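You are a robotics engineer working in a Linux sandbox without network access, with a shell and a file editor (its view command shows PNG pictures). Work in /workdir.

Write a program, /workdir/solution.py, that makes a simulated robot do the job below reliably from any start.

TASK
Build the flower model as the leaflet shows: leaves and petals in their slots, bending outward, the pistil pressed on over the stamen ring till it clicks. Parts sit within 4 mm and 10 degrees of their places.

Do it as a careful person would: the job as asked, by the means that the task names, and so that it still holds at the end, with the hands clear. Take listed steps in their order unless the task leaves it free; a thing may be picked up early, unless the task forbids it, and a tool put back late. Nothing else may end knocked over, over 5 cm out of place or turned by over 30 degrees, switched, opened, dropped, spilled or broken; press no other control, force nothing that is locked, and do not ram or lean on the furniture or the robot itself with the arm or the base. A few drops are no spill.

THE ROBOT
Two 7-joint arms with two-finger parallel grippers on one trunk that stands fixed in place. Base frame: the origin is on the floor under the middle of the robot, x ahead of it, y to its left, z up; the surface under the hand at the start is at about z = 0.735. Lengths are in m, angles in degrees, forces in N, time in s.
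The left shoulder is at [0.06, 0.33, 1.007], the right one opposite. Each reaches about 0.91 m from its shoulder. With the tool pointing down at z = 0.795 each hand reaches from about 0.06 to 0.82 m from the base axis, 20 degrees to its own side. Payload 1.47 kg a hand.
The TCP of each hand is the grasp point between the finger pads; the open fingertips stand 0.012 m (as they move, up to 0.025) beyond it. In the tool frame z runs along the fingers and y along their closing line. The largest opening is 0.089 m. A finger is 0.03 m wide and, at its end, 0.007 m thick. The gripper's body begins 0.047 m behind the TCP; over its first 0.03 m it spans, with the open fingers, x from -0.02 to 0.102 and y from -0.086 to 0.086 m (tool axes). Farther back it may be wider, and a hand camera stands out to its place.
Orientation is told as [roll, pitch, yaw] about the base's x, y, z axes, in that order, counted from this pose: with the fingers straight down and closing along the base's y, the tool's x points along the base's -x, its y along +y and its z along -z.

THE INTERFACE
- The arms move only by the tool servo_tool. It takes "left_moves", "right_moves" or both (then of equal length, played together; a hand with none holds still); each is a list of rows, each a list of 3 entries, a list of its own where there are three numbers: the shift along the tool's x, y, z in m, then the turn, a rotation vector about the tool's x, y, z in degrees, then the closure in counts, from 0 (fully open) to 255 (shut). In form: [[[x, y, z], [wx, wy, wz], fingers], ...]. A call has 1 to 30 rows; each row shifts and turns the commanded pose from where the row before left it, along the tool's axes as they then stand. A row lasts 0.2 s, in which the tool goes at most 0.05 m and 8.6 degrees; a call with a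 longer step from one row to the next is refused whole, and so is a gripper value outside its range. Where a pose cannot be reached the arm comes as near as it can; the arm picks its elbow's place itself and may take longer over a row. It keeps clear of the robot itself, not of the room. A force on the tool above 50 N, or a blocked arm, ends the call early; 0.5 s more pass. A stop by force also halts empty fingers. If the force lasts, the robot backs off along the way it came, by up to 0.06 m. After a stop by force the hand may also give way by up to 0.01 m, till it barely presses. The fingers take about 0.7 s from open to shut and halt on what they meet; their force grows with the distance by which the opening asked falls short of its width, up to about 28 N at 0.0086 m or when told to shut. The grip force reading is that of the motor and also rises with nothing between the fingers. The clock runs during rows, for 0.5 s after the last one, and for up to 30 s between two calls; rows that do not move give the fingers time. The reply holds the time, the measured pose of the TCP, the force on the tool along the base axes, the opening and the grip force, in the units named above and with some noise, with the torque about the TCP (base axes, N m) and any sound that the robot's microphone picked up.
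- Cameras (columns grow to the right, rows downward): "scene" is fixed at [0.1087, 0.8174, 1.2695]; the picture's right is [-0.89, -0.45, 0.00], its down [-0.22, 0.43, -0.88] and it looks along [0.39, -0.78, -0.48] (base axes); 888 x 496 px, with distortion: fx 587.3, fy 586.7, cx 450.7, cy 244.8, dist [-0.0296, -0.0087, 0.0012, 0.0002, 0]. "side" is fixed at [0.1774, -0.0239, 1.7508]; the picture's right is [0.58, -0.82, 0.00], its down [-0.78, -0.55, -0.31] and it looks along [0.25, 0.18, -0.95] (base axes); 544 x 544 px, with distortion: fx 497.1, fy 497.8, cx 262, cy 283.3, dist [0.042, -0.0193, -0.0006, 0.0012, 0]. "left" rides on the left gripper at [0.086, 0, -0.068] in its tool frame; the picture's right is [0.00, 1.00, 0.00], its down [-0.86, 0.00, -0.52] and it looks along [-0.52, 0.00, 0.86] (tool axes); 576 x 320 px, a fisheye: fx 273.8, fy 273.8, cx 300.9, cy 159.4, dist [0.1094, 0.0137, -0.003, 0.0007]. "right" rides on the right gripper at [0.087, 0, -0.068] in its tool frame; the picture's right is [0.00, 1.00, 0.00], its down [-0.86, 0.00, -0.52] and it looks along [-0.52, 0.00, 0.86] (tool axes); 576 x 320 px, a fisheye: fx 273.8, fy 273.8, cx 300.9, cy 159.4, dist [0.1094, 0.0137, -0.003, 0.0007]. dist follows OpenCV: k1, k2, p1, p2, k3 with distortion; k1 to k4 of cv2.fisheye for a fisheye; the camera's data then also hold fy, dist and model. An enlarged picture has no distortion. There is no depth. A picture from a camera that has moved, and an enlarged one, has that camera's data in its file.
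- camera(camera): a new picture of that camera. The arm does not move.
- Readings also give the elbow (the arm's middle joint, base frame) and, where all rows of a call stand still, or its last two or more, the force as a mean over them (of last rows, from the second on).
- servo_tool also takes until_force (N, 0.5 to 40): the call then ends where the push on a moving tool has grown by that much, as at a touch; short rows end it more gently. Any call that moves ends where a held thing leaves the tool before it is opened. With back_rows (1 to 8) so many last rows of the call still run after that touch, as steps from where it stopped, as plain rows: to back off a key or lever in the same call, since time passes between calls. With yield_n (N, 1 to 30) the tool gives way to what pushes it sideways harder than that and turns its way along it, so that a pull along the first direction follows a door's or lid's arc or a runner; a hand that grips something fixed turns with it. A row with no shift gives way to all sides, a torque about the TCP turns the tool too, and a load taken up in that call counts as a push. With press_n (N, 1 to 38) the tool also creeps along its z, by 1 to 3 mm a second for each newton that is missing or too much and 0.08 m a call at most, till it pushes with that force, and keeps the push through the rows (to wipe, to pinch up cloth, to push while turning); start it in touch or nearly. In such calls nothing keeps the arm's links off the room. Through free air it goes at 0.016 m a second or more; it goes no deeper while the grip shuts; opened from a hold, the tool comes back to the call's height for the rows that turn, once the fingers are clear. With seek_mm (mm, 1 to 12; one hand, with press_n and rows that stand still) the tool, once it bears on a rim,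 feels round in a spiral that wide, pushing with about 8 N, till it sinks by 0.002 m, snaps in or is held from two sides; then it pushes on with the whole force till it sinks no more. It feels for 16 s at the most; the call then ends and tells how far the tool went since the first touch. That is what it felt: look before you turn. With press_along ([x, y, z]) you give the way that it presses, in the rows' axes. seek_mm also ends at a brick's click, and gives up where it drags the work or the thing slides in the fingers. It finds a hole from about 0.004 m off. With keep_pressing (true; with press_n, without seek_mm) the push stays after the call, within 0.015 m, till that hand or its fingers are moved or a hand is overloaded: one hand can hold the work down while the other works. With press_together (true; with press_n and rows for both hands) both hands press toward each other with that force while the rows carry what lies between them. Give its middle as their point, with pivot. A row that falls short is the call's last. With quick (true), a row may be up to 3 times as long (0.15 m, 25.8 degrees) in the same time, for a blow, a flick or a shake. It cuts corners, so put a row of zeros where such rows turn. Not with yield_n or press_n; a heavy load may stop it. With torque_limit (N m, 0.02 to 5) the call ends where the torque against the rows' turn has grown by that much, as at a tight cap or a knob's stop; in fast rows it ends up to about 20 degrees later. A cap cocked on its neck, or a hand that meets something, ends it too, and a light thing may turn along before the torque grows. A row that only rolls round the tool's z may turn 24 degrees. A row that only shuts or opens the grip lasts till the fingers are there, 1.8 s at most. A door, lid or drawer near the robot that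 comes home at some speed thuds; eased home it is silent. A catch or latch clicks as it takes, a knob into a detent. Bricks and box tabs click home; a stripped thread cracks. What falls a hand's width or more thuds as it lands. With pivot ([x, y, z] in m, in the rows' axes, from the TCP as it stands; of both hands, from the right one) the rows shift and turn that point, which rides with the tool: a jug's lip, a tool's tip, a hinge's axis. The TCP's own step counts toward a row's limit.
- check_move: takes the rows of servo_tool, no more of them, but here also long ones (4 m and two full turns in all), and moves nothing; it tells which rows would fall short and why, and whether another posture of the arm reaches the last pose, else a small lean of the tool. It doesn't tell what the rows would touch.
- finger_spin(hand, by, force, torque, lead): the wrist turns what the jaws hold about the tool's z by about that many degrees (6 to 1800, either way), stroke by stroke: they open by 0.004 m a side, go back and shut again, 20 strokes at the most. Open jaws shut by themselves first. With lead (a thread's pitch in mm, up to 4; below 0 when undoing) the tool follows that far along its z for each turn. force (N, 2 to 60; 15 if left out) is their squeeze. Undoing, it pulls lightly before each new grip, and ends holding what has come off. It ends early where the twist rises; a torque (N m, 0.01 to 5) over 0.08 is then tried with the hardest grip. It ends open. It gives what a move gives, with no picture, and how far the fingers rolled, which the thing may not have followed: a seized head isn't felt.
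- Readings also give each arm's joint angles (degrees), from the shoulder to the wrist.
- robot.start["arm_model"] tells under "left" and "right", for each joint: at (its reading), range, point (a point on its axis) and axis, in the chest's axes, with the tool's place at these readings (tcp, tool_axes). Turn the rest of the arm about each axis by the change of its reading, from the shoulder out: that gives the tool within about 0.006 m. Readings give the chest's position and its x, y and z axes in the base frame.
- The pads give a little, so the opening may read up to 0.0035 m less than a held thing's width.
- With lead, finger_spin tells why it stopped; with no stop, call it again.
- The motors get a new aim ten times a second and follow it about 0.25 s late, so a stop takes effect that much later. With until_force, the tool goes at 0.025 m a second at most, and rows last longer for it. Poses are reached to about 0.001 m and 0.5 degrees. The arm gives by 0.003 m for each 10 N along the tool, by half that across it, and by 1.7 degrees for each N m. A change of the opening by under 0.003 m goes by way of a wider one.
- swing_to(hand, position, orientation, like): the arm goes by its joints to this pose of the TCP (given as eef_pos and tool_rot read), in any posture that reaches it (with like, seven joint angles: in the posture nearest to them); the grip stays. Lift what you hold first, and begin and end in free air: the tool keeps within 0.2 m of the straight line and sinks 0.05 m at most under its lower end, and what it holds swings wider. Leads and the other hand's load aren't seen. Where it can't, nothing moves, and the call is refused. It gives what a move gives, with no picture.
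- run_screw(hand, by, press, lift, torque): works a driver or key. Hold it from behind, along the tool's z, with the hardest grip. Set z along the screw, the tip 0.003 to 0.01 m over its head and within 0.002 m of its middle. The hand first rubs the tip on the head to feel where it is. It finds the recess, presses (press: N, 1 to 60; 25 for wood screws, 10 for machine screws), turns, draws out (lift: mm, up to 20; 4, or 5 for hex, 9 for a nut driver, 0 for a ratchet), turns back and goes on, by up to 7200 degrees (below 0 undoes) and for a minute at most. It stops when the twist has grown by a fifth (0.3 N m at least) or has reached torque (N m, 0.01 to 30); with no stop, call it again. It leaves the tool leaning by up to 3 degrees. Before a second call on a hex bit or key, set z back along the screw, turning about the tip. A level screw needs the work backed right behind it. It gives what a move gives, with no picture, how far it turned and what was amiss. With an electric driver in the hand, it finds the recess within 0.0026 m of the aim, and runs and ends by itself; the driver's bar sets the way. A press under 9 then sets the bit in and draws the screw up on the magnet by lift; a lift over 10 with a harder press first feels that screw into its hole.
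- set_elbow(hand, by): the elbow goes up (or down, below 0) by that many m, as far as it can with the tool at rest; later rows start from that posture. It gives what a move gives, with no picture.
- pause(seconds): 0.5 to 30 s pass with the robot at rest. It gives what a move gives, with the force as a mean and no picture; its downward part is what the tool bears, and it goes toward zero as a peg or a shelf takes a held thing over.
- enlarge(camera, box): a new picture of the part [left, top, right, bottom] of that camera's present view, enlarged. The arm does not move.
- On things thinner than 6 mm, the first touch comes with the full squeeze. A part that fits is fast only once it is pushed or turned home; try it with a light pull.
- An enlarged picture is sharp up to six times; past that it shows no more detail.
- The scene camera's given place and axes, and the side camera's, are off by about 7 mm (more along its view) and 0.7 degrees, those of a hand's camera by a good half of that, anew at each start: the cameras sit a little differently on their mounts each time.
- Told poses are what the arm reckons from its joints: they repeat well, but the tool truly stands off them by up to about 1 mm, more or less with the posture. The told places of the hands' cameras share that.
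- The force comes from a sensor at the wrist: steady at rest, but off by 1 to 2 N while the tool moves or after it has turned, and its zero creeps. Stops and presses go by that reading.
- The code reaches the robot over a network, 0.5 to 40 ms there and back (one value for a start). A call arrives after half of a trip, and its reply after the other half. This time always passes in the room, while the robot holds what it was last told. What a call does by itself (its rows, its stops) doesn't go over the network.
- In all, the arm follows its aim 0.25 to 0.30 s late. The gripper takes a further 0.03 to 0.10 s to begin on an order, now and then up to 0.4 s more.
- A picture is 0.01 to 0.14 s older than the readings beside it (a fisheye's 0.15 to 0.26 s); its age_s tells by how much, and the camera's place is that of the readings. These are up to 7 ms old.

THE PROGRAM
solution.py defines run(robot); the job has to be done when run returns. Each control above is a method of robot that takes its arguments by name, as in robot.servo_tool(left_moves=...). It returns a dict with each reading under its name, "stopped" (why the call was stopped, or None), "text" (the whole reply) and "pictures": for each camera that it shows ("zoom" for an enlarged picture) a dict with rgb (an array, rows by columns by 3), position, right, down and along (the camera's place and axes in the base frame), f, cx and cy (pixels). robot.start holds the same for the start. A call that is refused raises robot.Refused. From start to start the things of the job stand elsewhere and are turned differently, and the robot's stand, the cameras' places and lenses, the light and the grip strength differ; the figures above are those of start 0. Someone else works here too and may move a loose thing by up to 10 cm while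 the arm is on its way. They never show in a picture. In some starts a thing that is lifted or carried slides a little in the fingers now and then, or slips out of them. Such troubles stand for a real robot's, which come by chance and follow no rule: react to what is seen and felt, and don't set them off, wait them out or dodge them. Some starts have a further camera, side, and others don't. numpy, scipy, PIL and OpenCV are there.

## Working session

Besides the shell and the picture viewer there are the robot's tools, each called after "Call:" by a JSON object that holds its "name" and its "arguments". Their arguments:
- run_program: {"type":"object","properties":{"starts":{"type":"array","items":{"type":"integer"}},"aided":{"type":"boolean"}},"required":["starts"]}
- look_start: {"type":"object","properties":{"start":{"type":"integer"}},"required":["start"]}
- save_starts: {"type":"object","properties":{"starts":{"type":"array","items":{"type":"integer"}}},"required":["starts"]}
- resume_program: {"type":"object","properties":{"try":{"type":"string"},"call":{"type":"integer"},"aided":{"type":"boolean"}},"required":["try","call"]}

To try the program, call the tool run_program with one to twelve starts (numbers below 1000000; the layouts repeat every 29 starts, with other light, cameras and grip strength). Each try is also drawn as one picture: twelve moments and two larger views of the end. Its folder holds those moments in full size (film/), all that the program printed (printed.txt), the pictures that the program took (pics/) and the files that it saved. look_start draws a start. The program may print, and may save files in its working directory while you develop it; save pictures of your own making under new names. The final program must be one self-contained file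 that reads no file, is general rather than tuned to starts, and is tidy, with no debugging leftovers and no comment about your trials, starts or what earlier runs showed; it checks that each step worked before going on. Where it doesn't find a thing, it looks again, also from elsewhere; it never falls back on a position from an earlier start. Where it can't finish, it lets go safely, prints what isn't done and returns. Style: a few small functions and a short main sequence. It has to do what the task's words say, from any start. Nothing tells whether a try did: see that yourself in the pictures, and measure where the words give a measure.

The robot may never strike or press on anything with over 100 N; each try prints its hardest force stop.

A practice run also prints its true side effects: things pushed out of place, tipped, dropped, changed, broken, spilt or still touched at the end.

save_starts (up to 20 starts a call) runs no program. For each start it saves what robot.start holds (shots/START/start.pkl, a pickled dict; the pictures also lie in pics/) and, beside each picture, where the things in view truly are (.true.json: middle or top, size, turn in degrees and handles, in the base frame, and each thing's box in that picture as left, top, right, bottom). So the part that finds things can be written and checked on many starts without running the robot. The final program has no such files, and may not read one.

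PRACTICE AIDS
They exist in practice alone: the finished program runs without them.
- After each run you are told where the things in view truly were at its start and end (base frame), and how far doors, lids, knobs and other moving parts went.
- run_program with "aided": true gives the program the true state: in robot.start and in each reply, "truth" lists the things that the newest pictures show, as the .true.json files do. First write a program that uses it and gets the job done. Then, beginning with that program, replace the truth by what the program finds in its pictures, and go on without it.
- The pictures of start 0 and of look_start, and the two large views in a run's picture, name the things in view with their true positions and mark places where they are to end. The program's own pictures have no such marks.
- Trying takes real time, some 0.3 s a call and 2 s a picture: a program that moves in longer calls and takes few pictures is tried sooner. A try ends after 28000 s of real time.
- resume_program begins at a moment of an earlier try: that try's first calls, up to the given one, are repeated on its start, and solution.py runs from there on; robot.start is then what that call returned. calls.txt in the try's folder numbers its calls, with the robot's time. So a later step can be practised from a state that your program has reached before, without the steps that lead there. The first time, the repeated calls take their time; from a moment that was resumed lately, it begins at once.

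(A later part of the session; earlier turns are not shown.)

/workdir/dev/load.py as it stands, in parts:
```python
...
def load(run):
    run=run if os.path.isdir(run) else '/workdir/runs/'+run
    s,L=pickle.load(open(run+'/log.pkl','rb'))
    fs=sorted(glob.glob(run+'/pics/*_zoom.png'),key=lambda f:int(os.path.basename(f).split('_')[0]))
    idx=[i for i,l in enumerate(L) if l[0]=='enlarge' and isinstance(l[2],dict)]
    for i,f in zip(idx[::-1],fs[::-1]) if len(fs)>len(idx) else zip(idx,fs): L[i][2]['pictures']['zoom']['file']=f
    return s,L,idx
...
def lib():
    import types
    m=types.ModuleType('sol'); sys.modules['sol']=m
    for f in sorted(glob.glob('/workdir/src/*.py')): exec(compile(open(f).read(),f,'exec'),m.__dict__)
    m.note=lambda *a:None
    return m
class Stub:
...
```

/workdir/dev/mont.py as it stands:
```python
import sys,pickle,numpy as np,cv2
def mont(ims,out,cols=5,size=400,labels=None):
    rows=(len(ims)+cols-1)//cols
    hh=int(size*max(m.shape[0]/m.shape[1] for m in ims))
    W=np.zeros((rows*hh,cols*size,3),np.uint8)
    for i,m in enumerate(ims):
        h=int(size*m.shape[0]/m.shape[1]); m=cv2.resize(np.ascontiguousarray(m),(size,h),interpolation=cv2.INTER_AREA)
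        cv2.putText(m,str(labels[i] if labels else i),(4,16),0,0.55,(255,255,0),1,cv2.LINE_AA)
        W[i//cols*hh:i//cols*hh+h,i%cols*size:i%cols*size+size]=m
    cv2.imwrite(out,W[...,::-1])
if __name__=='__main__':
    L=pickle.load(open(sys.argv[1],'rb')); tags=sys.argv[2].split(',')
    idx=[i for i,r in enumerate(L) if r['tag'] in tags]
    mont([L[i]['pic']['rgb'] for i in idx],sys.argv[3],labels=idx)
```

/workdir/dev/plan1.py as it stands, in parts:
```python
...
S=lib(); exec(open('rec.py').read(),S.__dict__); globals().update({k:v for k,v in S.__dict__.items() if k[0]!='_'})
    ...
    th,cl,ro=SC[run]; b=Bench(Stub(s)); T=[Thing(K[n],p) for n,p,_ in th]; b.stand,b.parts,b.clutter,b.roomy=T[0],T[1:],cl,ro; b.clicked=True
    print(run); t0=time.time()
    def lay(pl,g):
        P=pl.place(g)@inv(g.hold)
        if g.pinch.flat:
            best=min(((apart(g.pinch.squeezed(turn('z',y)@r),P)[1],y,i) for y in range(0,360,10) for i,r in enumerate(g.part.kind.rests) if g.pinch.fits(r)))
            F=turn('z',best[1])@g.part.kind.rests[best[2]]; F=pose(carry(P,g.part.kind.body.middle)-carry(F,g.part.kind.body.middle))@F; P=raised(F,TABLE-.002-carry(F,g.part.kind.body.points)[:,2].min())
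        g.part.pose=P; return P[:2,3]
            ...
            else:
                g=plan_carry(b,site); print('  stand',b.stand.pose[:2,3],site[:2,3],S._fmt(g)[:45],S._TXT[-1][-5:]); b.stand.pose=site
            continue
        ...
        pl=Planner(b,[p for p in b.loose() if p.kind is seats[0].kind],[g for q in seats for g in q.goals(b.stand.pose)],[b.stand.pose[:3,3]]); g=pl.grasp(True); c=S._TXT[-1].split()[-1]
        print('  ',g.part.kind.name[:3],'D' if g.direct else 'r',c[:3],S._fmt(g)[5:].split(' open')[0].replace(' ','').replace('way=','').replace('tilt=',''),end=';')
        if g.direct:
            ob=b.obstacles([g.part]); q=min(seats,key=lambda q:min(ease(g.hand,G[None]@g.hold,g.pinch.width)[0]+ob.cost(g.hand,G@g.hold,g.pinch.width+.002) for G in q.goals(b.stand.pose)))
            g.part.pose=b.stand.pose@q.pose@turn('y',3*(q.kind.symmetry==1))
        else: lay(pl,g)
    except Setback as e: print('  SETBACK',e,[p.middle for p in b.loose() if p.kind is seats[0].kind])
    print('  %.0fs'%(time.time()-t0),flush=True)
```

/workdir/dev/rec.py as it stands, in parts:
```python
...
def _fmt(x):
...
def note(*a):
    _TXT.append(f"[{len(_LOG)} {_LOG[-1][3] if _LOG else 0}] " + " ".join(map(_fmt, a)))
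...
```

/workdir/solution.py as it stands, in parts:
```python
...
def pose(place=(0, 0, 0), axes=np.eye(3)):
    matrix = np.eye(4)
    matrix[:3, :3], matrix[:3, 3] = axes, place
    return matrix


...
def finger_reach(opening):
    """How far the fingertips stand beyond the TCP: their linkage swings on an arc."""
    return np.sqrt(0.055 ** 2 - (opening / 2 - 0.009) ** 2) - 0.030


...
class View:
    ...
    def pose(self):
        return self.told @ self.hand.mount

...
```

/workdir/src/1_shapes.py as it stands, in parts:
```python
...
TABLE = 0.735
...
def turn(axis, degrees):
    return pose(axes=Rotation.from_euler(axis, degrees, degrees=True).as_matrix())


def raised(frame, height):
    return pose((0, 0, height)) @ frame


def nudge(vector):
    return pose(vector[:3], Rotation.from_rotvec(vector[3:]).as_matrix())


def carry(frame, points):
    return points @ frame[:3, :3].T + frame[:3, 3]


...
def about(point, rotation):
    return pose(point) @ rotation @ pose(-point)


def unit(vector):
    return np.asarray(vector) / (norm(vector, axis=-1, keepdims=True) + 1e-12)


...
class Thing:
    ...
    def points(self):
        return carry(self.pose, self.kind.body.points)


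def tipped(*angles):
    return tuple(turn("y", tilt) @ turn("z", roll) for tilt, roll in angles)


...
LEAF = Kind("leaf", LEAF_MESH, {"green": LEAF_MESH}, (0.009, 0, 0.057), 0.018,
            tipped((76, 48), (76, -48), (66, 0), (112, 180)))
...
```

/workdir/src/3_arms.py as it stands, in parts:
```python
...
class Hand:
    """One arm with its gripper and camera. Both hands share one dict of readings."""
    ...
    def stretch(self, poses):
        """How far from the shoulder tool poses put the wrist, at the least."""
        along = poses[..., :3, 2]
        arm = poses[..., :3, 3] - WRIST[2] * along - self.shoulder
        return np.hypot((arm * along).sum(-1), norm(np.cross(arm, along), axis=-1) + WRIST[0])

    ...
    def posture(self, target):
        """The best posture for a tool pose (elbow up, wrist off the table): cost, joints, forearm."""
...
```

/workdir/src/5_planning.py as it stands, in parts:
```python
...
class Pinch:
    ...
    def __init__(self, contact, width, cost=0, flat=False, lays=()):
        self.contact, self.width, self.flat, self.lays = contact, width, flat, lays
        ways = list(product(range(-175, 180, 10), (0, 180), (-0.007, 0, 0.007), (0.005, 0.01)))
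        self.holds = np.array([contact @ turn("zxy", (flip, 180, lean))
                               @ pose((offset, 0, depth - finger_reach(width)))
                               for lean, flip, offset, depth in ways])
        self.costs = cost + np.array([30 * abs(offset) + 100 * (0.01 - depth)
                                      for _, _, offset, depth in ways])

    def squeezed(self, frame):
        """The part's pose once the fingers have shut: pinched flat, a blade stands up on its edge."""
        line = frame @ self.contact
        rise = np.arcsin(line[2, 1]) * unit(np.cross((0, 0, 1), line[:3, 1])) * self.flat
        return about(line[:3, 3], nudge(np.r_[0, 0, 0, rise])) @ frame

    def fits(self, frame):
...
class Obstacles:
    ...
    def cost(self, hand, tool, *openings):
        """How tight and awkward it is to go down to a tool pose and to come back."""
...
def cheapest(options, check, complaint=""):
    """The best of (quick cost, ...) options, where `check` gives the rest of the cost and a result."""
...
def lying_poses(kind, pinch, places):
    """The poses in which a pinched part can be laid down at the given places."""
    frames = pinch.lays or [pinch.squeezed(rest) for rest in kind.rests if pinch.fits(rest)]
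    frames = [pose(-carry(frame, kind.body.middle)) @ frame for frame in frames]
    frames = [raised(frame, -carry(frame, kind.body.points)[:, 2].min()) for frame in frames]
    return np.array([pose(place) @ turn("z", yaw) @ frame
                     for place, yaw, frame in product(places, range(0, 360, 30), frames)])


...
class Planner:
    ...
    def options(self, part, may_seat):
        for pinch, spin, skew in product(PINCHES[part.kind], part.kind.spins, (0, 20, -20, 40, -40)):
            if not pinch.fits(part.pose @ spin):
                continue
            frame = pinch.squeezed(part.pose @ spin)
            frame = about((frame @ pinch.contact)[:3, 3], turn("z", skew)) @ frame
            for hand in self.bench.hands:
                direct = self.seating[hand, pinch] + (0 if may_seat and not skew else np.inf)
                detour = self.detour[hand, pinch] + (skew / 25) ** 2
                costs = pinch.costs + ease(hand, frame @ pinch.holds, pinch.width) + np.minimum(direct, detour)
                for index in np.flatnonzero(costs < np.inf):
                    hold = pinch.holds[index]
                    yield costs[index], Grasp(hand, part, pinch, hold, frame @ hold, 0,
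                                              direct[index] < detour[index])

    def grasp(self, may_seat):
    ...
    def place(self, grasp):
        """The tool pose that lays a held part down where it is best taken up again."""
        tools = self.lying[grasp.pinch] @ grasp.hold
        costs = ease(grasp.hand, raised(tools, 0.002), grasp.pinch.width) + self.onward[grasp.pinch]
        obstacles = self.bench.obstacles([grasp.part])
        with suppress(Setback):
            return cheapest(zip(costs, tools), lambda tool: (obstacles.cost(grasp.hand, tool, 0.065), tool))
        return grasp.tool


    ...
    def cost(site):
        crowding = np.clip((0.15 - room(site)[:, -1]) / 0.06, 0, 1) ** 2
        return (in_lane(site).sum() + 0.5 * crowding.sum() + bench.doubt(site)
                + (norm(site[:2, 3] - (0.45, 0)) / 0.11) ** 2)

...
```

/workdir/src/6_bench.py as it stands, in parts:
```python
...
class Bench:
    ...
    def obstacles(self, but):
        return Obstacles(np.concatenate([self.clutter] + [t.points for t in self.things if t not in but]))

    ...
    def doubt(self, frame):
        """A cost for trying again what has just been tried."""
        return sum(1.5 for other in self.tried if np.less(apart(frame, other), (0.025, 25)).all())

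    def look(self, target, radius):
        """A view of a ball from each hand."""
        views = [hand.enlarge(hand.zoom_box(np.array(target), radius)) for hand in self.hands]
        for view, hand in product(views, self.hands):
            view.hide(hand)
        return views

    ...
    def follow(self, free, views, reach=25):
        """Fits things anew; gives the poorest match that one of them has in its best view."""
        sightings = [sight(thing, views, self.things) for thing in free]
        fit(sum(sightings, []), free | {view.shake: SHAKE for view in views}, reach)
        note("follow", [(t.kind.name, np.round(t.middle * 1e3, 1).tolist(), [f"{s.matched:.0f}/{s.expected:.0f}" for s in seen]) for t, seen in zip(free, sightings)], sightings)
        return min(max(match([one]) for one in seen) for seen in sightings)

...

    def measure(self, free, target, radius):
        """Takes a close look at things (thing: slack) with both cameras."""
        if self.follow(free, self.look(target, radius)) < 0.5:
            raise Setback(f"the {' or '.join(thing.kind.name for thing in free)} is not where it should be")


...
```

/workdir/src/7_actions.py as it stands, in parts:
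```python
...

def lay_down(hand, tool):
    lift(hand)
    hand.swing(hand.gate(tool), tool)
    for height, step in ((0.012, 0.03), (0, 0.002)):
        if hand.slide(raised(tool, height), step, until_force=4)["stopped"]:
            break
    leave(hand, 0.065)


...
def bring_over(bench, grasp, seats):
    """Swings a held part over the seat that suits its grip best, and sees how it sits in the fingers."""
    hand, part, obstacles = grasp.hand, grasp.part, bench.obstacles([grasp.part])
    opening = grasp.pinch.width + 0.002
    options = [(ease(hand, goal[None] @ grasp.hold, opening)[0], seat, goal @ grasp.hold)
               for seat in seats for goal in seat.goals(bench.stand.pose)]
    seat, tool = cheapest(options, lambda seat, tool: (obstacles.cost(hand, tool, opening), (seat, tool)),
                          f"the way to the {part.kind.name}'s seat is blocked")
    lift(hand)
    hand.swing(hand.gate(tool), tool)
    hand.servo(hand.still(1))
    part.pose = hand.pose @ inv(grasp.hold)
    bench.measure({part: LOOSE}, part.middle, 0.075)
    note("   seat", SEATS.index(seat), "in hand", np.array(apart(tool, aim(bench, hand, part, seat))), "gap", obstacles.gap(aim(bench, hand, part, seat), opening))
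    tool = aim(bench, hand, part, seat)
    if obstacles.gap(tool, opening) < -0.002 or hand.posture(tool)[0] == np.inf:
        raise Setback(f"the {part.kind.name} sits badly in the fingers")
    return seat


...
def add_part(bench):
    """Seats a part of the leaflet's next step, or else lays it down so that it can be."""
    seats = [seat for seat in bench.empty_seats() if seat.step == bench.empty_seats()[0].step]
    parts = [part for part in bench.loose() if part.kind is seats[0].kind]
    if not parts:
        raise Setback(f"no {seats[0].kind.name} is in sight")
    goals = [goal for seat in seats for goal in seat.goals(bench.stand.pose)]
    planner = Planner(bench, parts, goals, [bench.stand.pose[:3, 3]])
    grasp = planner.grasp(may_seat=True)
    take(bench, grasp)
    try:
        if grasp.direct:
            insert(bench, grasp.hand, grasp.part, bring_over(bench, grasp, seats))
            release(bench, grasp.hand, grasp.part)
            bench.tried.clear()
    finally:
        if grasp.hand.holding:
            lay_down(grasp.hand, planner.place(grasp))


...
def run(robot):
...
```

```bash
cd /workdir && python - <<'EOF'
p='src/5_planning.py'; s=open(p).read()
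s=s.replace('''    def squeezed(self, frame):
        """The part's pose once the fingers have shut: pinched flat, a blade stands up on its edge."""
        line = frame @ self.contact
        rise = np.arcsin(line[2, 1]) * unit(np.cross((0, 0, 1), line[:3, 1])) * self.flat
        return about(line[:3, 3], nudge(np.r_[0, 0, 0, rise])) @ frame
''','''    def squeezed(self, kind, frame):
        """A part's pose once the fingers have shut: pinched flat, a blade stands up on its edge."""
        if not self.flat:
            return frame
        line = frame @ self.contact
        rise = np.arcsin(line[2, 1]) * unit(np.cross((0, 0, 1), line[:3, 1]))
        upright = about(line[:3, 3], nudge(np.r_[0, 0, 0, rise])) @ frame
        return raised(upright, max(Thing(kind, frame).foot, TABLE) - Thing(kind, upright).foot)
''')
s=s.replace("pinch.squeezed(rest)","pinch.squeezed(kind, rest)").replace("pinch.squeezed(part.pose @ spin)","pinch.squeezed(part.kind, part.pose @ spin)")
s=s.replace("-carry(frame, kind.body.points)[:, 2].min())","-Thing(kind, frame).foot)")
s=s.replace("detour = self.detour[hand, pinch] + (skew / 25) ** 2","detour = self.detour[hand, pinch] + (skew / 25) ** 2 + len(self.bench.tried)")
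s=s.replace('''            return cheapest(zip(costs, tools), lambda tool: (obstacles.cost(grasp.hand, tool, 0.065), tool))
''','''            return cheapest(zip(costs, tools), lambda tool: (
                obstacles.cost(grasp.hand, tool, 0.065) + self.bench.doubt(tool), tool))
''')
open(p,'w').write(s)
p='src/1_shapes.py'; s=open(p).read()
s=s.replace('''        return carry(self.pose, self.kind.body.points)
''','''        return carry(self.pose, self.kind.body.points)

    @property
    def foot(self):
        return self.points[:, 2].min()
''')
open(p,'w').write(s)
p='src/7_actions.py'; s=open(p).read()
s=s.replace('''def lay_down(hand, tool):
''','''def lay_down(bench, hand, tool):
    note("lay down", tool[:3, 3])
    bench.tried.append(tool)
''').replace("lay_down(grasp.hand,","lay_down(bench, grasp.hand,")
open(p,'w').write(s)
p='dev/plan1.py'; s=open(p).read()
s=s.replace("g.pinch.squeezed(turn","g.pinch.squeezed(g.part.kind,turn").replace("P=pl.place(g)@inv(g.hold)","b.tried+=[g.tool,pl.place(g)]; P=b.tried[-1]@inv(g.hold)").replace("        if g.direct:\n","        if g.direct:\n            b.tried.clear()\n").replace("            continue\n","            b.tried.clear(); continue\n")
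s=s.replace("""c[:3],S._fmt(g)[5:].split(' open')[0].replace(' ','').replace('way=','').replace('tilt=',''),end=';')""","""c[:3],S._fmt(g)[5:].split(' open')[0].replace(' ','').replace('way=','').replace('tilt=','') if g.part.kind is LEAF and g.direct else '',end=';',sep='')""").replace("S._fmt(g)[:45],S._TXT[-1][-5:])","end='')").replace("print(run)","print(run[-3:],end='')")
s=s.replace("except Setback as e: print","except Setback as e: pickle.dump([(t.kind.name,t.pose) for t in b.things],open('/tmp/stuck'+run[-3:]+'.pkl','wb')); print")
open(p,'w').write(s)
EOF
cd dev; (OMP_NUM_THREADS=1 timeout 560 python plan1.py 0 > a.txt 2>&1 & OMP_NUM_THREADS=1 timeout 560 python plan1.py 1 > b.txt 2>&1; wait; cat a.txt b.txt | cut -c1-400)
```

```text
203  stand [0.57 0.1 ] [ 0.41 -0.07]  leaD2.908(35,0,0,5)67;  lear6.1;  lear8.4;  leaD4.408(35,0,0,5)65;  staD0.0;  pisD0.0;  petD0.7;  petD1.2;  petD3.5;  petr4.8;  petD3.5;  petD3.7;  16s
207  aside pistil t 2.0 [0.49 0.27]
  aside stamen ring t 2.0 [0.58 0.31]
  stand [ 0.7  -0.06] [0.43 0.06]  leaD3.308(-65,0,7,5)34;  lear5.2;  leaD3.908(65,0,-7,5)35;  staD0.0;  pisD0.0;  petD0.6;  petD2.7;  petr5.1;  petD2.4;  petD5.3;  petr7.2;  petD2.6;  19s
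209  aside pistil t 2.1 [ 0.39 -0.22]
  stand [0.67 0.03] [ 0.41 -0.03]  lear4.4;  leaD3.108(65,0,-7,5)35;  leaD4.708(-65,180,-7,5)31;  staD0.0;  pisD0.0;  petD0.7;  petD1.2;  petD2.5;  petD3.2;  petD3.3;  17s
211  stand [0.44 0.01] [0.41 0.04]  lear4.7;  leaD3.208(65,0,-7,5)35;  lear5.9;  leaD5.108(-35,180,7,5)65;  staD0.0;  pisD0.2;  petD0.5;  petD2.5;  petD3.5;  petD2.9;  petD3.4;  18s
213  stand [ 0.63 -0.07] [ 0.45 -0.01]  leaD4.408(45,0,0,5)60;  lear5.9;  leaD3.408(35,0,0,5)65;  staD0.2;  pisD0.0;  petD1.2;  petD3.7;  petr5.3;  petr6.4;  petD2.4;  petr6.3;  petD4.1;  petr7.9;  petD4.1;  21s
215  aside petal t 2.4 [0.39 0.18]
  stand [ 0.66 -0.03] [ 0.45 -0.01]  lear4.5;  leaD3.208(65,0,-7,5)35;  lear7.0;  lear7.4;  leaD3.337(-5,180,0,5)61;  staD0.0;  pisD0.0;  petD0.7;  petD3.8;  petD3.9;  petD4.4;  petD5.2;  20s
204  stand [ 0.47 -0.09] [ 0.47 -0.05]  lear4.4;  leaD3.108(65,0,-7,5)35;  lear6.0;  lear7.6;  leaD4.008(65,0,-7,5)35;  staD0.0;  pisD0.0;  petD0.6;  petD1.7;  petD3.3;  petr7.3;  petD2.4;  petr7.7;  petD2.4;  19s
208  aside leaf t 3.0 [ 0.36 -0.26]
  stand [0.68 0.04] [ 0.43 -0.01]  leaD3.108(-65,0,7,5)35;  lear5.6;  lear7.1;  lear9.1;  leaD3.437(-5,180,0,5)61;  staD0.2;  pisD0.0;  petD0.6;  petD0.6;  petD2.5;  petr5.3;  petD2.4;  petr6.0;  petD3.9;  24s
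210  stand [0.54 0.1 ] [0.39 0.1 ]  leaD4.008(65,0,-7,5)33;  lear4.5;  leaD3.608(65,0,-7,5)35;  staD0.0;  pisD0.0;  petD1.1;  petD1.5;  petD3.6;  petr4.8;  petD4.2;  SETBACK no way to grip the petal [array([ 0.69, -0.08,  0.74])]
  17s
212  aside petal t 2.4 [0.37 0.25]
  stand [0.67 0.11] [0.49 0.08]  lear4.6;  leaD3.108(65,180,7,5)35;  lear5.2;  leaD3.608(-65,180,-7,5)35;  staD0.0;  pisD0.0;  petD0.5;  petD1.4;  petD5.5;  petr5.7;  petD3.3;  SETBACK no way to grip the petal [array([ 0.85, -0.02,  0.74])]
  20s
214  stand [ 0.63 -0.08] [ 0.41 -0.01]  lear4.4;  leaD2.608(35,0,0,5)65;  lear5.3;  lear7.4;  leaD4.908(65,180,7,5)35;  staD0.0;  pisD0.0;  petD0.2;  petD0.6;  petr4.9;  petD2.6;  petr7.8;  petD2.4;  SETBACK no way to grip the petal [array([ 0.63, -0.38,  0.74])]
  20s
216  stand [ 0.57 -0.08] [ 0.54 -0.03]  leaD4.008(-45,180,0,5)53;  lear5.4;  lear6.8;  leaD3.108(65,0,-7,5)35;  staD0.0;  pisD0.0;  petD0.3;  petD2.4;  petD4.4;  petr5.5;  petD3.9;  petr6.6;  petr6.5;  petD4.6;  16s
```

```bash
cd /workdir && python - <<'EOF'
p='src/5_planning.py'; s=open(p).read()
s=s.replace("@ pose((offset, 0, depth - finger_reach(width)))","@ pose((offset, 0, depth - 0.004 * flat - finger_reach(width)))")
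open(p,'w').write(s)
p='src/6_bench.py'; s=open(p).read()
s=s.replace("self.follow(free, self.look(target, radius)) < 0.5","self.follow(free, self.look(target, radius), reach) < 0.5").replace("def measure(self, free, target, radius):","def measure(self, free, target, radius, reach=20):")
open(p,'w').write(s)
p='src/7_actions.py'; s=open(p).read()
s=s.replace("part.middle, 0.075)","part.middle, 0.08, 50)")
open(p,'w').write(s)
EOF
cat > build.sh <<'EOF'
cd /workdir && cat src/*.py dev/rec.py > solution.py && python -m pyflakes solution.py 2>/dev/null; python -c "import ast;ast.parse(open('/workdir/solution.py').read())"
EOF
sh build.sh
```

```text
(no output)
```

Call:
{"name": "run_program", "arguments": {"starts": [232,238,240,242]}}

```text
start 232: the program ran to its end; ended at 1237 s after 676 calls; force stops 0; side effects: none; picture: runs/010_start232/film.png
truly, at the start (base frame, m): flower stand middle [0.572, 0.096, 0.802], turned -83.0 degrees; green leaf middle [0.457, 0.226, 0.74], turned 153.0 degrees; green leaf middle [0.445, 0.41, 0.74], turned 172.0 degrees; stamen ring middle [0.698, 0.34, 0.764], turned 150.0 degrees; pink petal middle [0.436, -0.225, 0.737], turned -120.0 degrees; pink petal middle [0.674, -0.015, 0.737], turned 87.0 degrees; pink petal middle [0.402, 0.097, 0.737], turned -19.0 degrees; pink petal middle [0.571, -0.241, 0.745], turned 163.0 degrees; pink petal middle [0.744, 0.021, 0.737], turned 136.0 degrees; pistil middle [0.662, 0.198, 0.768], turned 10.0 degrees; petal board middle [0.596, -0.161, 0.745], turned -90.0 degrees; leaf board middle [0.666, 0.308, 0.747], turned -91.0 degrees
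truly, at the end (base frame, m): flower stand middle [0.409, -0.069, 0.802], turned 0.0 degrees; green leaf middle [0.48, -0.069, 0.793], turned 0.0 degrees; green leaf middle [0.326, 0.02, 0.753], turned 59.0 degrees; stamen ring middle [0.698, 0.34, 0.764], turned 150.0 degrees; pink petal middle [0.436, -0.225, 0.737], turned -120.0 degrees; pink petal middle [0.674, -0.015, 0.737], turned 87.0 degrees; pink petal middle [0.402, 0.097, 0.737], turned -19.0 degrees; pink petal middle [0.571, -0.241, 0.745], turned 163.0 degrees; pink petal middle [0.744, 0.021, 0.737], turned 136.0 degrees; pistil middle [0.662, 0.198, 0.768], turned 10.0 degrees; folded blue t-shirt middle [0.575, -0.467, 0.766], turned -89.0 degrees; folded green t-shirt middle [0.578, -0.463, 0.745], turned -91.0 degrees
Setback: stopped in row 15 (left hand): the held thing left the tool; the commanded pose is now the measured one
Setback: swing_to was refused: it found no way there; nothing moved
Setback: no way to grip the leaf
Setback: no leaf is in sight
Setback: no leaf is in sight
Setback: no way to grip the leaf
Setback: no way to grip the leaf
Setback: no leaf is in sight
Setback: no way to grip the leaf
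Setback: no way to grip the leaf
Setback: no leaf is in sight
Setback: no way to grip the leaf
Setback: the leaf has moved
Setback: the leaf does not go in
Setback: swing_to was refused: it found no way there; nothing moved
Setback: no way to grip the leaf
Setback: swing_to was refused: it found no way there; nothing moved
Setback: swing_to was refused: it found no way there; nothing moved
Setback: no way to grip the leaf
Setback: the leaf or stand is not where it should be
Setback: swing_to was refused: it found no way there; nothing moved
Setback: no way to grip the leaf
Setback: no leaf is in sight
Not done: leaf of step 2, stamen ring of step 3, pistil of step 4, petal of step 5, petal of step 5, petal of step 5, petal of step 6, petal of step 6

start 238: the program ran to its end; ended at 525 s after 318 calls; force stops 0; side effects: none; picture: runs/010_start238/film.png
truly, at the start (base frame, m): flower stand middle [0.671, 0.027, 0.802], turned -90.0 degrees; green leaf middle [0.496, 0.082, 0.74], turned -109.0 degrees; green leaf middle [0.575, 0.241, 0.74], turned 86.0 degrees; stamen ring middle [0.678, 0.371, 0.764], turned -52.0 degrees; pink petal middle [0.38, 0.166, 0.737], turned 62.0 degrees; pink petal middle [0.506, -0.224, 0.741], turned -133.0 degrees; pink petal middle [0.62, 0.139, 0.737], turned -51.0 degrees; pink petal middle [0.661, -0.225, 0.741], turned 121.0 degrees; pink petal middle [0.547, -0.113, 0.745], turned 23.0 degrees; pistil middle [0.509, 0.015, 0.768], turned -22.0 degrees; petal board middle [0.595, -0.15, 0.745], turned -90.0 degrees; leaf board middle [0.604, 0.342, 0.747], turned -99.0 degrees
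truly, at the end (base frame, m): flower stand middle [0.41, -0.027, 0.802], turned 180.0 degrees; green leaf middle [0.482, -0.027, 0.793], turned 0.0 degrees; green leaf middle [0.356, -0.268, 0.753], turned 160.0 degrees; stamen ring middle [0.678, 0.371, 0.764], turned -52.0 degrees; pink petal middle [0.38, 0.166, 0.737], turned 62.0 degrees; pink petal middle [0.506, -0.224, 0.741], turned -133.0 degrees; pink petal middle [0.62, 0.139, 0.737], turned -51.0 degrees; pink petal middle [0.661, -0.225, 0.741], turned 121.0 degrees; pink petal middle [0.547, -0.113, 0.745], turned 23.0 degrees; pistil middle [0.41, -0.301, 0.768], turned 105.0 degrees; folded blue t-shirt middle [0.575, -0.467, 0.766], turned -89.0 degrees; folded green t-shirt middle [0.578, -0.463, 0.745], turned -91.0 degrees; leaf board middle [0.604, 0.342, 0.747], turned -99.0 degrees
Setback: swing_to was refused: it found no way there; nothing moved
Setback: stopped in row 7 (right hand): the held thing left the tool; the commanded pose is now the measured one
Setback: no way to grip the leaf
Setback: no way to grip the leaf
Setback: no way to grip the leaf
Setback: no way to grip the leaf
Setback: no way to grip the leaf
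Setback: no way to grip the leaf
Setback: no way to grip the leaf
Setback: no way to grip the leaf
Setback: no way to grip the leaf
Setback: no way to grip the leaf
Not done: leaf of step 2, stamen ring of step 3, pistil of step 4, petal of step 5, petal of step 5, petal of step 5, petal of step 6, petal of step 6

start 240: the program ran to its end; ended at 2402 s after 1220 calls; force stops 0; side effects: none; picture: runs/010_start240/film.png
truly, at the start (base frame, m): flower stand middle [0.444, 0.005, 0.802], turned 90.0 degrees; green leaf middle [0.463, -0.12, 0.74], turned 119.0 degrees; green leaf middle [0.701, 0.247, 0.74], turned -108.0 degrees; stamen ring middle [0.676, 0.054, 0.756], turned -46.0 degrees; pink petal middle [0.602, 0.04, 0.737], turned -12.0 degrees; pink petal middle [0.62, -0.174, 0.737], turned -160.0 degrees; pink petal middle [0.679, -0.097, 0.737], turned -59.0 degrees; pink petal middle [0.691, -0.393, 0.741], turned -74.0 degrees; pink petal middle [0.752, -0.171, 0.737], turned -153.0 degrees; pistil middle [0.755, -0.032, 0.768], turned -85.0 degrees; leaf board middle [0.6, 0.185, 0.747], turned -86.0 degrees; petal board middle [0.609, -0.322, 0.745], turned -89.0 degrees
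truly, at the end (base frame, m): flower stand middle [0.41, 0.035, 0.802], turned 0.0 degrees; green leaf middle [0.482, 0.035, 0.793], turned 0.0 degrees; green leaf middle [0.338, 0.035, 0.793], turned 180.0 degrees; stamen ring middle [0.41, 0.036, 0.874], turned -1.0 degrees; pink petal middle [0.44, -0.006, 0.88], turned -54.0 degrees; pink petal middle [0.41, 0.087, 0.88], turned 90.0 degrees; pink petal middle [0.361, 0.051, 0.88], turned 162.0 degrees; pink petal middle [0.459, 0.051, 0.88], turned 18.0 degrees; pink petal middle [0.379, -0.006, 0.88], turned -126.0 degrees; pistil middle [0.41, 0.035, 0.892], turned -105.0 degrees; petal board middle [0.609, -0.322, 0.745], turned -89.0 degrees; folded blue t-shirt middle [0.576, -0.617, 0.766], turned -89.0 degrees
Setback: the leaf does not go in
Setback: swing_to was refused: it found no way there; nothing moved
Setback: swing_to was refused: it found no way there; nothing moved
Setback: swing_to was refused: it found no way there; nothing moved
Setback: no way to grip the leaf
Setback: the fingers missed the leaf
Setback: swing_to was refused: it found no way there; nothing moved
Setback: no way to grip the leaf
Setback: swing_to was refused: it found no way there; nothing moved
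Setback: swing_to was refused: it found no way there; nothing moved
Setback: swing_to was refused: it found no way there; nothing moved
Setback: the petal sits badly in the fingers
Setback: the petal does not go in
Setback: the petal does not go in
The flower is built.

start 242: the program ran to its end; ended at 1573 s after 783 calls; force stops 0; side effects: none; picture: runs/010_start242/film.png
truly, at the start (base frame, m): flower stand middle [0.627, -0.066, 0.802], turned -25.0 degrees; green leaf middle [0.795, 0.063, 0.74], turned -2.0 degrees; green leaf middle [0.575, 0.233, 0.745], turned 178.0 degrees; stamen ring middle [0.779, 0.139, 0.756], turned 50.0 degrees; pink petal middle [0.679, -0.199, 0.737], turned 49.0 degrees; pink petal middle [0.757, -0.159, 0.737], turned 123.0 degrees; pink petal middle [0.693, -0.31, 0.745], turned 117.0 degrees; pink petal middle [0.555, -0.321, 0.741], turned 14.0 degrees; pink petal middle [0.743, -0.484, 0.737], turned -98.0 degrees; pistil middle [0.537, -0.212, 0.768], turned -147.0 degrees; leaf board middle [0.633, 0.132, 0.747], turned -94.0 degrees
truly, at the end (base frame, m): flower stand middle [0.45, -0.004, 0.802], turned -2.0 degrees; green leaf middle [0.379, -0.001, 0.793], turned 178.0 degrees; green leaf middle [0.522, -0.007, 0.793], turned -2.0 degrees; stamen ring middle [0.451, -0.004, 0.874], turned -3.0 degrees; pink petal middle [0.418, -0.044, 0.88], turned -128.0 degrees; pink petal middle [0.452, 0.048, 0.88], turned 88.0 degrees; pink petal middle [0.479, -0.047, 0.88], turned -56.0 degrees; pink petal middle [0.5, 0.01, 0.88], turned 16.0 degrees; pink petal middle [0.402, 0.014, 0.88], turned 160.0 degrees; pistil middle [0.45, -0.004, 0.892], turned -123.0 degrees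; petal board middle [0.645, -0.35, 0.745], turned -90.0 degrees
Setback: swing_to was refused: it found no way there; nothing moved
Setback: swing_to was refused: it found no way there; nothing moved
Setback: swing_to was refused: it found no way there; nothing moved
Setback: the leaf does not go in
Setback: the leaf has moved
Setback: swing_to was refused: it found no way there; nothing moved
The flower is built.
```

```bash
cd /workdir/runs; grep -h cpu 010_*/notes.txt; grep -v "follow\|cost\|survey\|\] stand" 010_start238/notes.txt | cut -c1-170 | head -48; grep -h -B3 REFUSED 010_start24*/notes.txt | grep "take\|lay" | cut -c1-150
```

```text
[676 1236.5] cpu 221.8
[318 525.2] cpu 113.7
[1220 2401.6] cpu 324.9
[783 1573.3] cpu 228.3
[16 17.3] site [0.389, -0.048, 0.735] ['pistil']
[16 17.3] take right pistil [0.5095, 0.0142, 0.7672] w=0.019 way=(5, 0, 0, 10) tilt=5 open=0.033 direct=False
[21 33.6]    shift [-0.296, 0.1766, 1.2708] 2.5
[23 39.3]    width 0.0187
[23 39.3] lay down [0.4113, -0.3, 0.8104]
[45 78.4] site [0.41, -0.027, 0.735] []
[45 78.4] take left stand [0.6708, 0.0263, 0.8021] w=0.008 way=(-5, 0, 0, 10) tilt=5 open=0.030 direct=False
[50 92.0]    shift [0.2872, 0.8816, -0.0792] 0.0762
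[52 98.0]    width 0.0082
[72 133.3] take left leaf [0.5751, 0.2403, 0.7395] w=0.008 way=(-55, 0, 0, 5) tilt=42 open=0.037 direct=True
[77 152.4]    shift [-1.4509, -0.588, 0.6636] 1.7
[79 158.3]    width 0.0054
[82 164.5] REFUSED swing_to it found no way there; nothing moved
[82 164.5] lay down [0.2815, -0.1586, 0.7701]
[85 180.6]    >> stopped in row 8 (left hand): the force on the tool changed by as much as was asked; the commanded pose now lies on the row's line, as far along as th
[88 188.8] SETBACK swing_to was refused: it found no way there; nothing moved
[102 200.1] take right leaf [0.3102, -0.1748, 0.7414] w=0.008 way=(-35, 180, 0, 5) tilt=64 open=0.042 direct=True
[107 221.0]    shift [-1.2177, 0.9793, -0.5012] 0.9748
[109 226.8]    width 0.0065
[110 229.0]    >> stopped in row 7 (right hand): the held thing left the tool; the commanded pose is now the measured one
[110 229.0] SETBACK stopped in row 7 (right hand): the held thing left the tool; the commanded pose is now the measured one
[126 246.2] take left leaf [0.4958, 0.0818, 0.7379] w=0.008 way=(105, 0, 0, 10) tilt=5 open=0.031 direct=False
[131 264.2]    shift [-0.7, 1.3, 2.0] 0.9009
[133 269.9]    width 0.0065
[133 269.9] lay down [0.4799, 0.1835, 0.772]
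[138 290.9]    >> stopped in row 7 (left hand): the force on the tool changed by as much as was asked; the commanded pose now lies on the row's line, as far along as th
[155 307.4] take left leaf [0.4975, 0.1813, 0.7371] w=0.008 way=(65, 0, -7, 5) tilt=35 open=0.036 direct=True
[160 326.1]    shift [-1.4, 0.1, 2.4] 1.4712
[162 331.8]    width 0.0051
[168 341.6]    seat 1 in hand [0.0, 14.7] gap 0.0011
[171 350.6]    hover error [0.0, 2.2, 24.1] 1.436
[173 358.9]    left to go [0.2007, 0.1416, 0.9137] [0.6, 0.6, 2.5]
[175 358.9]    sits [-0.0, -0.1, 2.1] [0.4674, -0.0819]
[192 376.1] SETBACK no way to grip the leaf
[206 389.9] SETBACK no way to grip the leaf
[220 403.8] SETBACK no way to grip the leaf
[234 422.1] SETBACK no way to grip the leaf
[248 437.3] SETBACK no way to grip the leaf
[262 450.9] SETBACK no way to grip the leaf
[276 472.7] SETBACK no way to grip the leaf
[290 488.9] SETBACK no way to grip the leaf
[304 503.7] SETBACK no way to grip the leaf
[318 525.2] SETBACK no way to grip the leaf
[318 525.2] cpu 113.7
[369 689.3] lay down [0.3582, -0.1569, 0.7633]
[397 748.8] lay down [0.326, 0.1956, 0.8372]
[462 875.6] lay down [0.2897, 0.1565, 0.8258]
[504 957.2] lay down [0.305, 0.156, 0.8397]
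[824 1595.4] lay down [0.6944, 0.036, 0.7646]
[53 98.5] lay down [0.3583, 0.145, 0.7651]
[148 262.6] lay down [0.3355, 0.1326, 0.7686]
```

View /workdir/runs/010_start242/film.png

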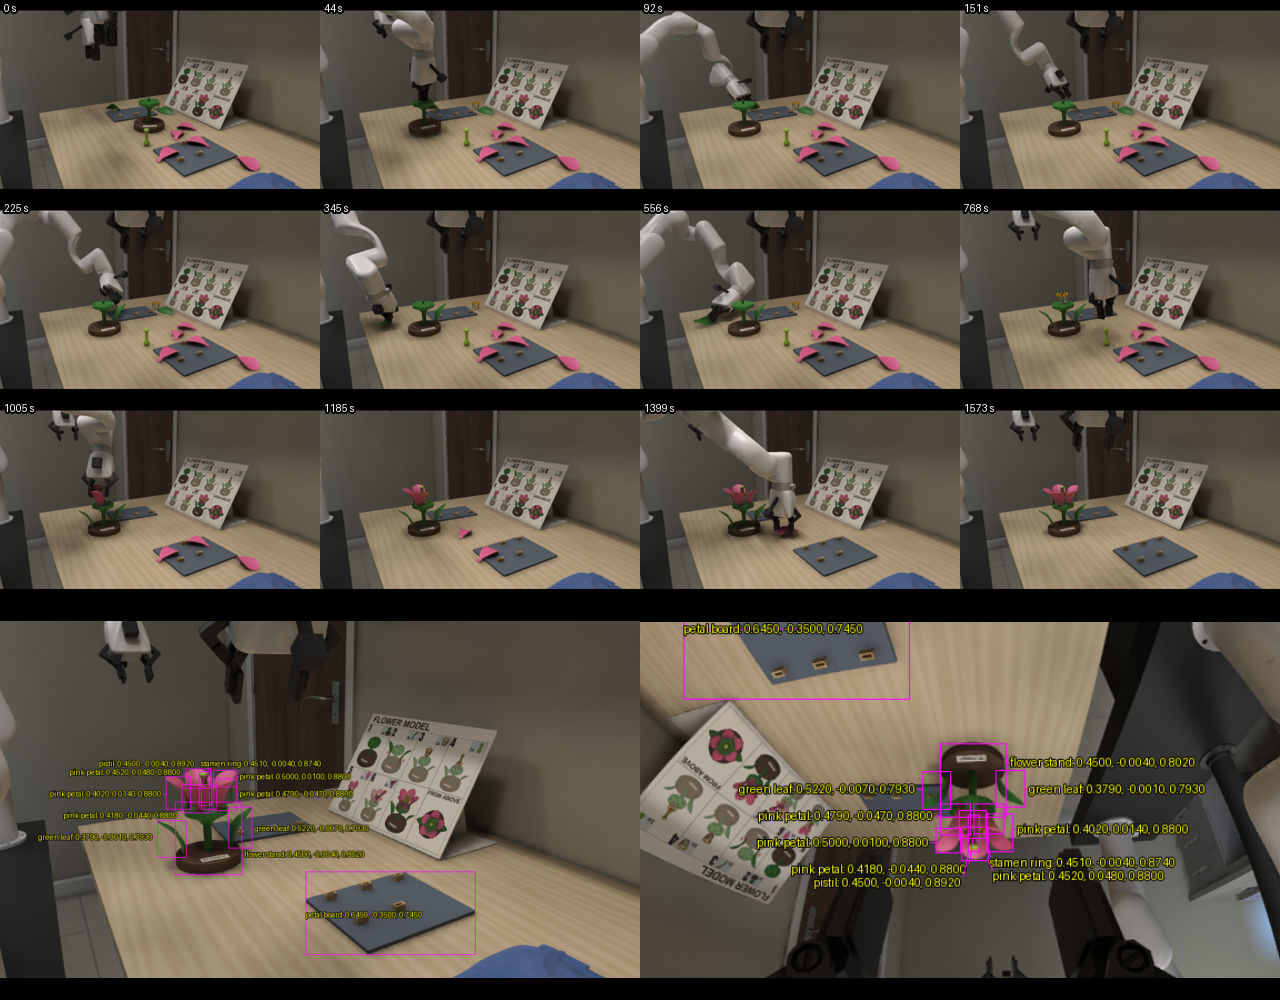

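```bash
cd /workdir/dev; cat > sw.py <<'EOF'
from load import *
S=lib(); globals().update({k:v for k,v in S.__dict__.items() if k[0]!='_'})
for run in sys.argv[1:]:
    s,L,idx=load(run); rd=dict(s); H={n:Hand(Stub(s),n,rd) for n in('left','right')}
    for i,(n,k,o,t) in enumerate(L):
        if isinstance(o,str):
            h=H[k['hand']]; T=pose(k['position'])@turn('xyz',k['orientation'])@turn('y',180)
            print(run[-3:],i,h.name[0],'from',h.pose[:3,3],h.pose[:3,2],'to',T[:3,3],T[:3,2],'q',np.int32(rd[h.name+'_joint angles']),np.int32(k['like']),'%.2f'%h.stretch(T),'%.1f'%h.posture(T)[0],o[:0])
        else: rd.update(o)
print(H['left'].limits.tolist())
EOF
python sw.py ../runs/010_*; cd ../runs; grep -h "seat [0-9]\|hover err\|left to go\|sits\|SETB" 010_start242/notes.txt | cut -c1-110 | head -60
```

```text
232 75 l from [0.46 0.26 1.04] [ 0.25 -0.89 -0.39] to [ 0.48 -0.06  1.04] [-0.42 -0.58 -0.7 ] q [ -20  -14    0  138   67   81 -123] [ 20  35   8  98  45  62 100] 0.55 0.0 
232 489 r from [ 0.33 -0.26  1.04] [-0.35  0.49 -0.8 ] to [ 0.34 -0.09  1.04] [ 0.21  0.91 -0.36] q [ 24 -24 -27 128  18  95  53] [-14  41  11 158 -73 -65 -56] 0.18 0.2 
232 533 r from [ 0.31 -0.37  1.04] [-0.36  0.83 -0.43] to [ 0.34 -0.08  1.04] [ 0.42  0.58 -0.7 ] q [ -31   -3   -7  121   29  120 -151] [ 51 -10 -10 159 150  15 -28] 0.22 0.3 
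232 563 r from [ 0.3  -0.24  1.04] [-0.55  0.48 -0.69] to [ 0.34 -0.09  1.04] [ 0.29  0.82 -0.49] q [ 26 -19 -27 127  22 104  43] [ 18  32 -12 164 -59 -74 -48] 0.19 0.2 
232 643 l from [ 0.3  -0.03  1.04] [ 0.39  0.65 -0.66] to [0.31 0.13 1.04] [ 0.    0.87 -0.5 ] q [ 88  14 -14  93 -31 106 133] [ 54  24   5 119 -27  92 -16] 0.47 0.1 
238 81 l from [0.55 0.25 1.05] [ 0.49 -0.46 -0.74] to [ 0.34 -0.01  1.04] [ 0.3  -0.82 -0.49] q [-19 -17  18 132  53  42 102] [ 37  32  -7 158 -37 -71 -40] 0.22 0.2 
240 135 l from [0.33 0.18 1.05] [-0.81 -0.35 -0.47] to [0.48 0.05 1.04] [-0.42 -0.58 -0.7 ] q [ -45   11   54  108   25  117 -143] [  9  29   7 107  42  67  92] 0.52 0.0 
240 371 r from [0.34 0.06 1.04] [ 0.46 -0.58 -0.67] to [ 0.36 -0.16  1.04] [-0.79  0.45 -0.42] q [ 63  18  12  88 -41 104   2] [ -23   45   32  113   15   80 -148] 0.48 0.0 
240 399 l from [0.31 0.06 1.05] [ 0.61  0.62 -0.5 ] to [0.33 0.2  1.04] [ 0.    0.77 -0.64] q [110  -3 -31 121 -49 102 132] [ 31  11  18 134 -32  80 -20] 0.42 0.0 
240 464 l from [0.29 0.04 1.05] [ 0.53  0.54 -0.65] to [0.29 0.16 1.04] [ 0.43  0.75 -0.5 ] q [ 65  -6  11 119 -39  96 128] [ 64  12   5 141 -43  79 -20] 0.36 0.1 
240 506 l from [0.29 0.04 1.05] [ 0.37  0.86 -0.36] to [0.31 0.16 1.04] [ 0.    0.64 -0.77] q [110  20 -38 101 -34 114 134] [ 12   6  40 136 -27  75 -20] 0.43 0.0 
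240 823 r from [ 0.62 -0.4   1.05] [-0.12  0.35 -0.93] to [0.45 0.05 1.04] [ 0.67  0.21 -0.71] q [-28  31  21  63   8  97  66] [ 55  17  10 120 101 -35 -68] 0.37 0.1 
240 824 r from [ 0.62 -0.4   1.05] [-0.12  0.35 -0.93] to [0.68 0.02 1.04] [ 0.36  0.   -0.93] q [-28  31  21  63   8  97  66] [  30   55    2   73  -22   35 -132] 0.62 0.0 
240 852 r from [ 0.62 -0.4   1.04] [-0.17  0.35 -0.92] to [0.45 0.05 1.04] [ 0.67  0.21 -0.71] q [-27  36  21  56   6 102  68] [ 55  17  10 120 101 -35 -68] 0.37 0.1 
242 52 l from [0.57 0.27 1.04] [ 0.42 -0.62 -0.66] to [0.52 0.01 1.04] [-0.29 -0.82 -0.49] q [   9   20  -31   97 -115  -68   76] [  7  36   8 104  62  66  80] 0.50 0.1 
242 53 l from [0.57 0.27 1.04] [ 0.42 -0.62 -0.66] to [0.36 0.15 1.04] [-0.62 -0.35 -0.71] q [   9   20  -31   97 -115  -68   76] [ -16   28   30  127   18   62 -148] 0.46 0.0 
242 150 l from [0.78 0.06 1.05] [ 0.36 -0.46 -0.81] to [0.34 0.13 1.04] [ 0.29  0.49 -0.82] q [ 10  42   9  57  17  52 136] [ 27  11  24 143 -49  52 -28] 0.39 0.1 
242 207 l from [0.34 0.16 1.05] [-0.36 -0.81 -0.45] to [ 0.38 -0.02  1.04] [ 0.42  0.58 -0.7 ] q [  -6  -14    0  134   51   99 -131] [ 50  29  16 107 -46  78  12] 0.52 0.1 
242 622 r from [ 0.59 -0.11  1.04] [-0.1  -0.15 -0.98] to [0.48 0.01 1.04] [ 0.79  0.23 -0.57] q [ 30  31  -7  60  -1  97 -18] [ 52  15   7 136  64 -39 -32] 0.33 0.1 
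[[-175.0, 175.0], [-116.0, 118.0], [-175.0, 175.0], [-3.0, 181.0], [-175.0, 175.0], [-95.0, 178.0], [-175.0, 175.0]]
[54 98.5] SETBACK swing_to was refused: it found no way there; nothing moved
[85 167.6]    seat 0 in hand [0.0, 11.1] gap 0.0004
[88 176.6]    hover error [0.2, -0.3, 23.6] 1.6
[90 181.8]    left to go [0.5, 0.2, 10.2] [0.0, 0.5, 0.0]
[92 181.8]    sits [0.6, 1.1, 10.1] [-0.3488, -0.4794]
[96 185.6]    hover error [-0.2, 0.1, 23.7] 0.4474
[98 190.8]    left to go [0.6, 0.1, 10.3] [0.2, 0.3, 0.2]
[100 190.8]    sits [0.5, 0.7, 10.3] [-0.2329, -0.2782]
[104 194.6]    hover error [-1.0, -0.1, 23.5] 0.5069
[106 199.9]    left to go [0.1, 0.3, 10.5] [0.1, 0.5, -0.2]
[108 199.9]    sits [1.6, 0.8, 10.3] [-0.5161, -0.3024]
[112 203.7]    hover error [1.4, 0.6, 24.2] 0.3078
[114 208.6]    left to go [0.4, -0.3, 11.5] [0.1, 0.1, 0.7]
[116 208.6]    sits [-1.1, -0.4, 11.2] [-0.0205, 0.0951]
[120 212.4]    hover error [-0.0, -0.5, 24.9] 0.9129
[122 220.6]    left to go [0.4507, -0.1476, -0.0597] [0.9, 0.3, 3.0]
[124 220.6]    sits [1.057, 1.0397, -0.9885] [-0.7432, -0.1439]
[151 268.8] SETBACK swing_to was refused: it found no way there; nothing moved
[214 421.9] SETBACK swing_to was refused: it found no way there; nothing moved
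[241 474.2]    seat 1 in hand [0.0, 9.0] gap 0.0054
[244 483.2]    hover error [-3.2, 7.5, 25.4] 3.0
[246 487.7]    left to go [0.6, -0.6, 16.9] [0.0, 0.1, 0.9]
[248 487.7]    sits [-1.3, -1.7, 17.5] [0.0, -1.7]
[252 491.6]    hover error [-0.1, 1.8, 21.2] 1.3342
[254 495.7]    left to go [0.5, -0.9, 15.6] [0.1, 0.0, 0.8]
[256 495.7]    sits [-0.1, -0.7, 14.6] [-0.7, 1.5]
[260 499.5]    hover error [1.7, -2.1, 22.2] 2.6
[262 503.8]    left to go [0.5, -0.0, 13.6] [0.3, 0.2, 0.6]
[264 503.8]    sits [1.3, 3.5, 13.4] [-0.6912, 0.672]
[268 507.6]    hover error [-2.8, -4.6, 25.8] 1.1546
[270 512.0]    left to go [0.5, 0.2, 15.1] [0.0, 0.1, 0.7]
[272 512.0]    sits [-1.3, 1.2, 15.6] [-0.2372, 0.5424]
[276 515.9]    hover error [-0.0, 0.7, 24.2] 0.5755
[278 520.0]    left to go [0.3, 0.4, 14.8] [0.3, -0.1, 0.9]
[280 520.0]    sits [0.1, 1.8, 16.3] [0.2599, -0.3021]
[284 523.9]    hover error [0.5, -3.3, 24.2] 0.4493
[286 530.3]    left to go [-0.3, -0.9, 5.5] [0.2, -2.2, 0.3]
[288 530.3]    sits [-1.0, -6.5, 5.8] [1.8, -1.7]
[297 565.5] SETBACK the leaf does not go in
[316 599.1] SETBACK the leaf has moved
[345 657.8]    seat 1 in hand [0.0, 12.9] gap 0.0012
[348 666.8]    hover error [0.2, -2.3, 23.7] 4.3
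[350 674.0]    left to go [0.1257, 0.1113, 1.429] [-0.2, 0.2, 0.4]
[352 674.0]    sits [0.1, 0.7, 2.8] [0.6071, -0.8859]
[382 722.4]    seat 2 in hand [0.0, 1.9] gap 0.015
[385 728.1]    hover error [-0.4, -0.2, 26.9] 0.262
[387 736.9]    left to go [0.5079, 0.0217, -0.1211] [-0.3, -2.4, 0.6]
[389 736.9]    sits [0.289, -0.0048, -0.2182] [-0.0217, 0.2507]
[419 782.8]    seat 3 in hand [0.0014, 0.3526] gap 0.015
[422 787.4]    hover error [-1.2, 1.2, 21.3] 0.6019
[425 797.3]    left to go [-0.0727, 0.25, -0.7772] [-2.2, -3.1, 9.1]
[427 797.3]    sits [0.3248, -0.2125, -0.8992] [-0.5505, 0.3094]
[457 847.1]    seat 4 in hand [0.0, 2.9] gap 0.0071
[460 852.4]    hover error [-1.0, 1.0, 23.4] 0.8234
[462 860.2]    left to go [0.2723, 0.1244, 0.5347] [0.0, 0.0, 0.6]
[464 860.2]    sits [-0.96, -0.6166, 0.4383] [0.0583, 0.4827]
[523 992.9]    seat 6 in hand [0.0, 3.2] gap 0.0094
[526 998.4]    hover error [-1.6, 0.5, 25.3] 1.9
[528 1005.4]    left to go [-0.0, 0.2, 1.6] [-0.7, 1.1, 0.3]
[530 1005.4]    sits [-1.1, -0.2, 2.2] [1.2879, 0.1617]
```

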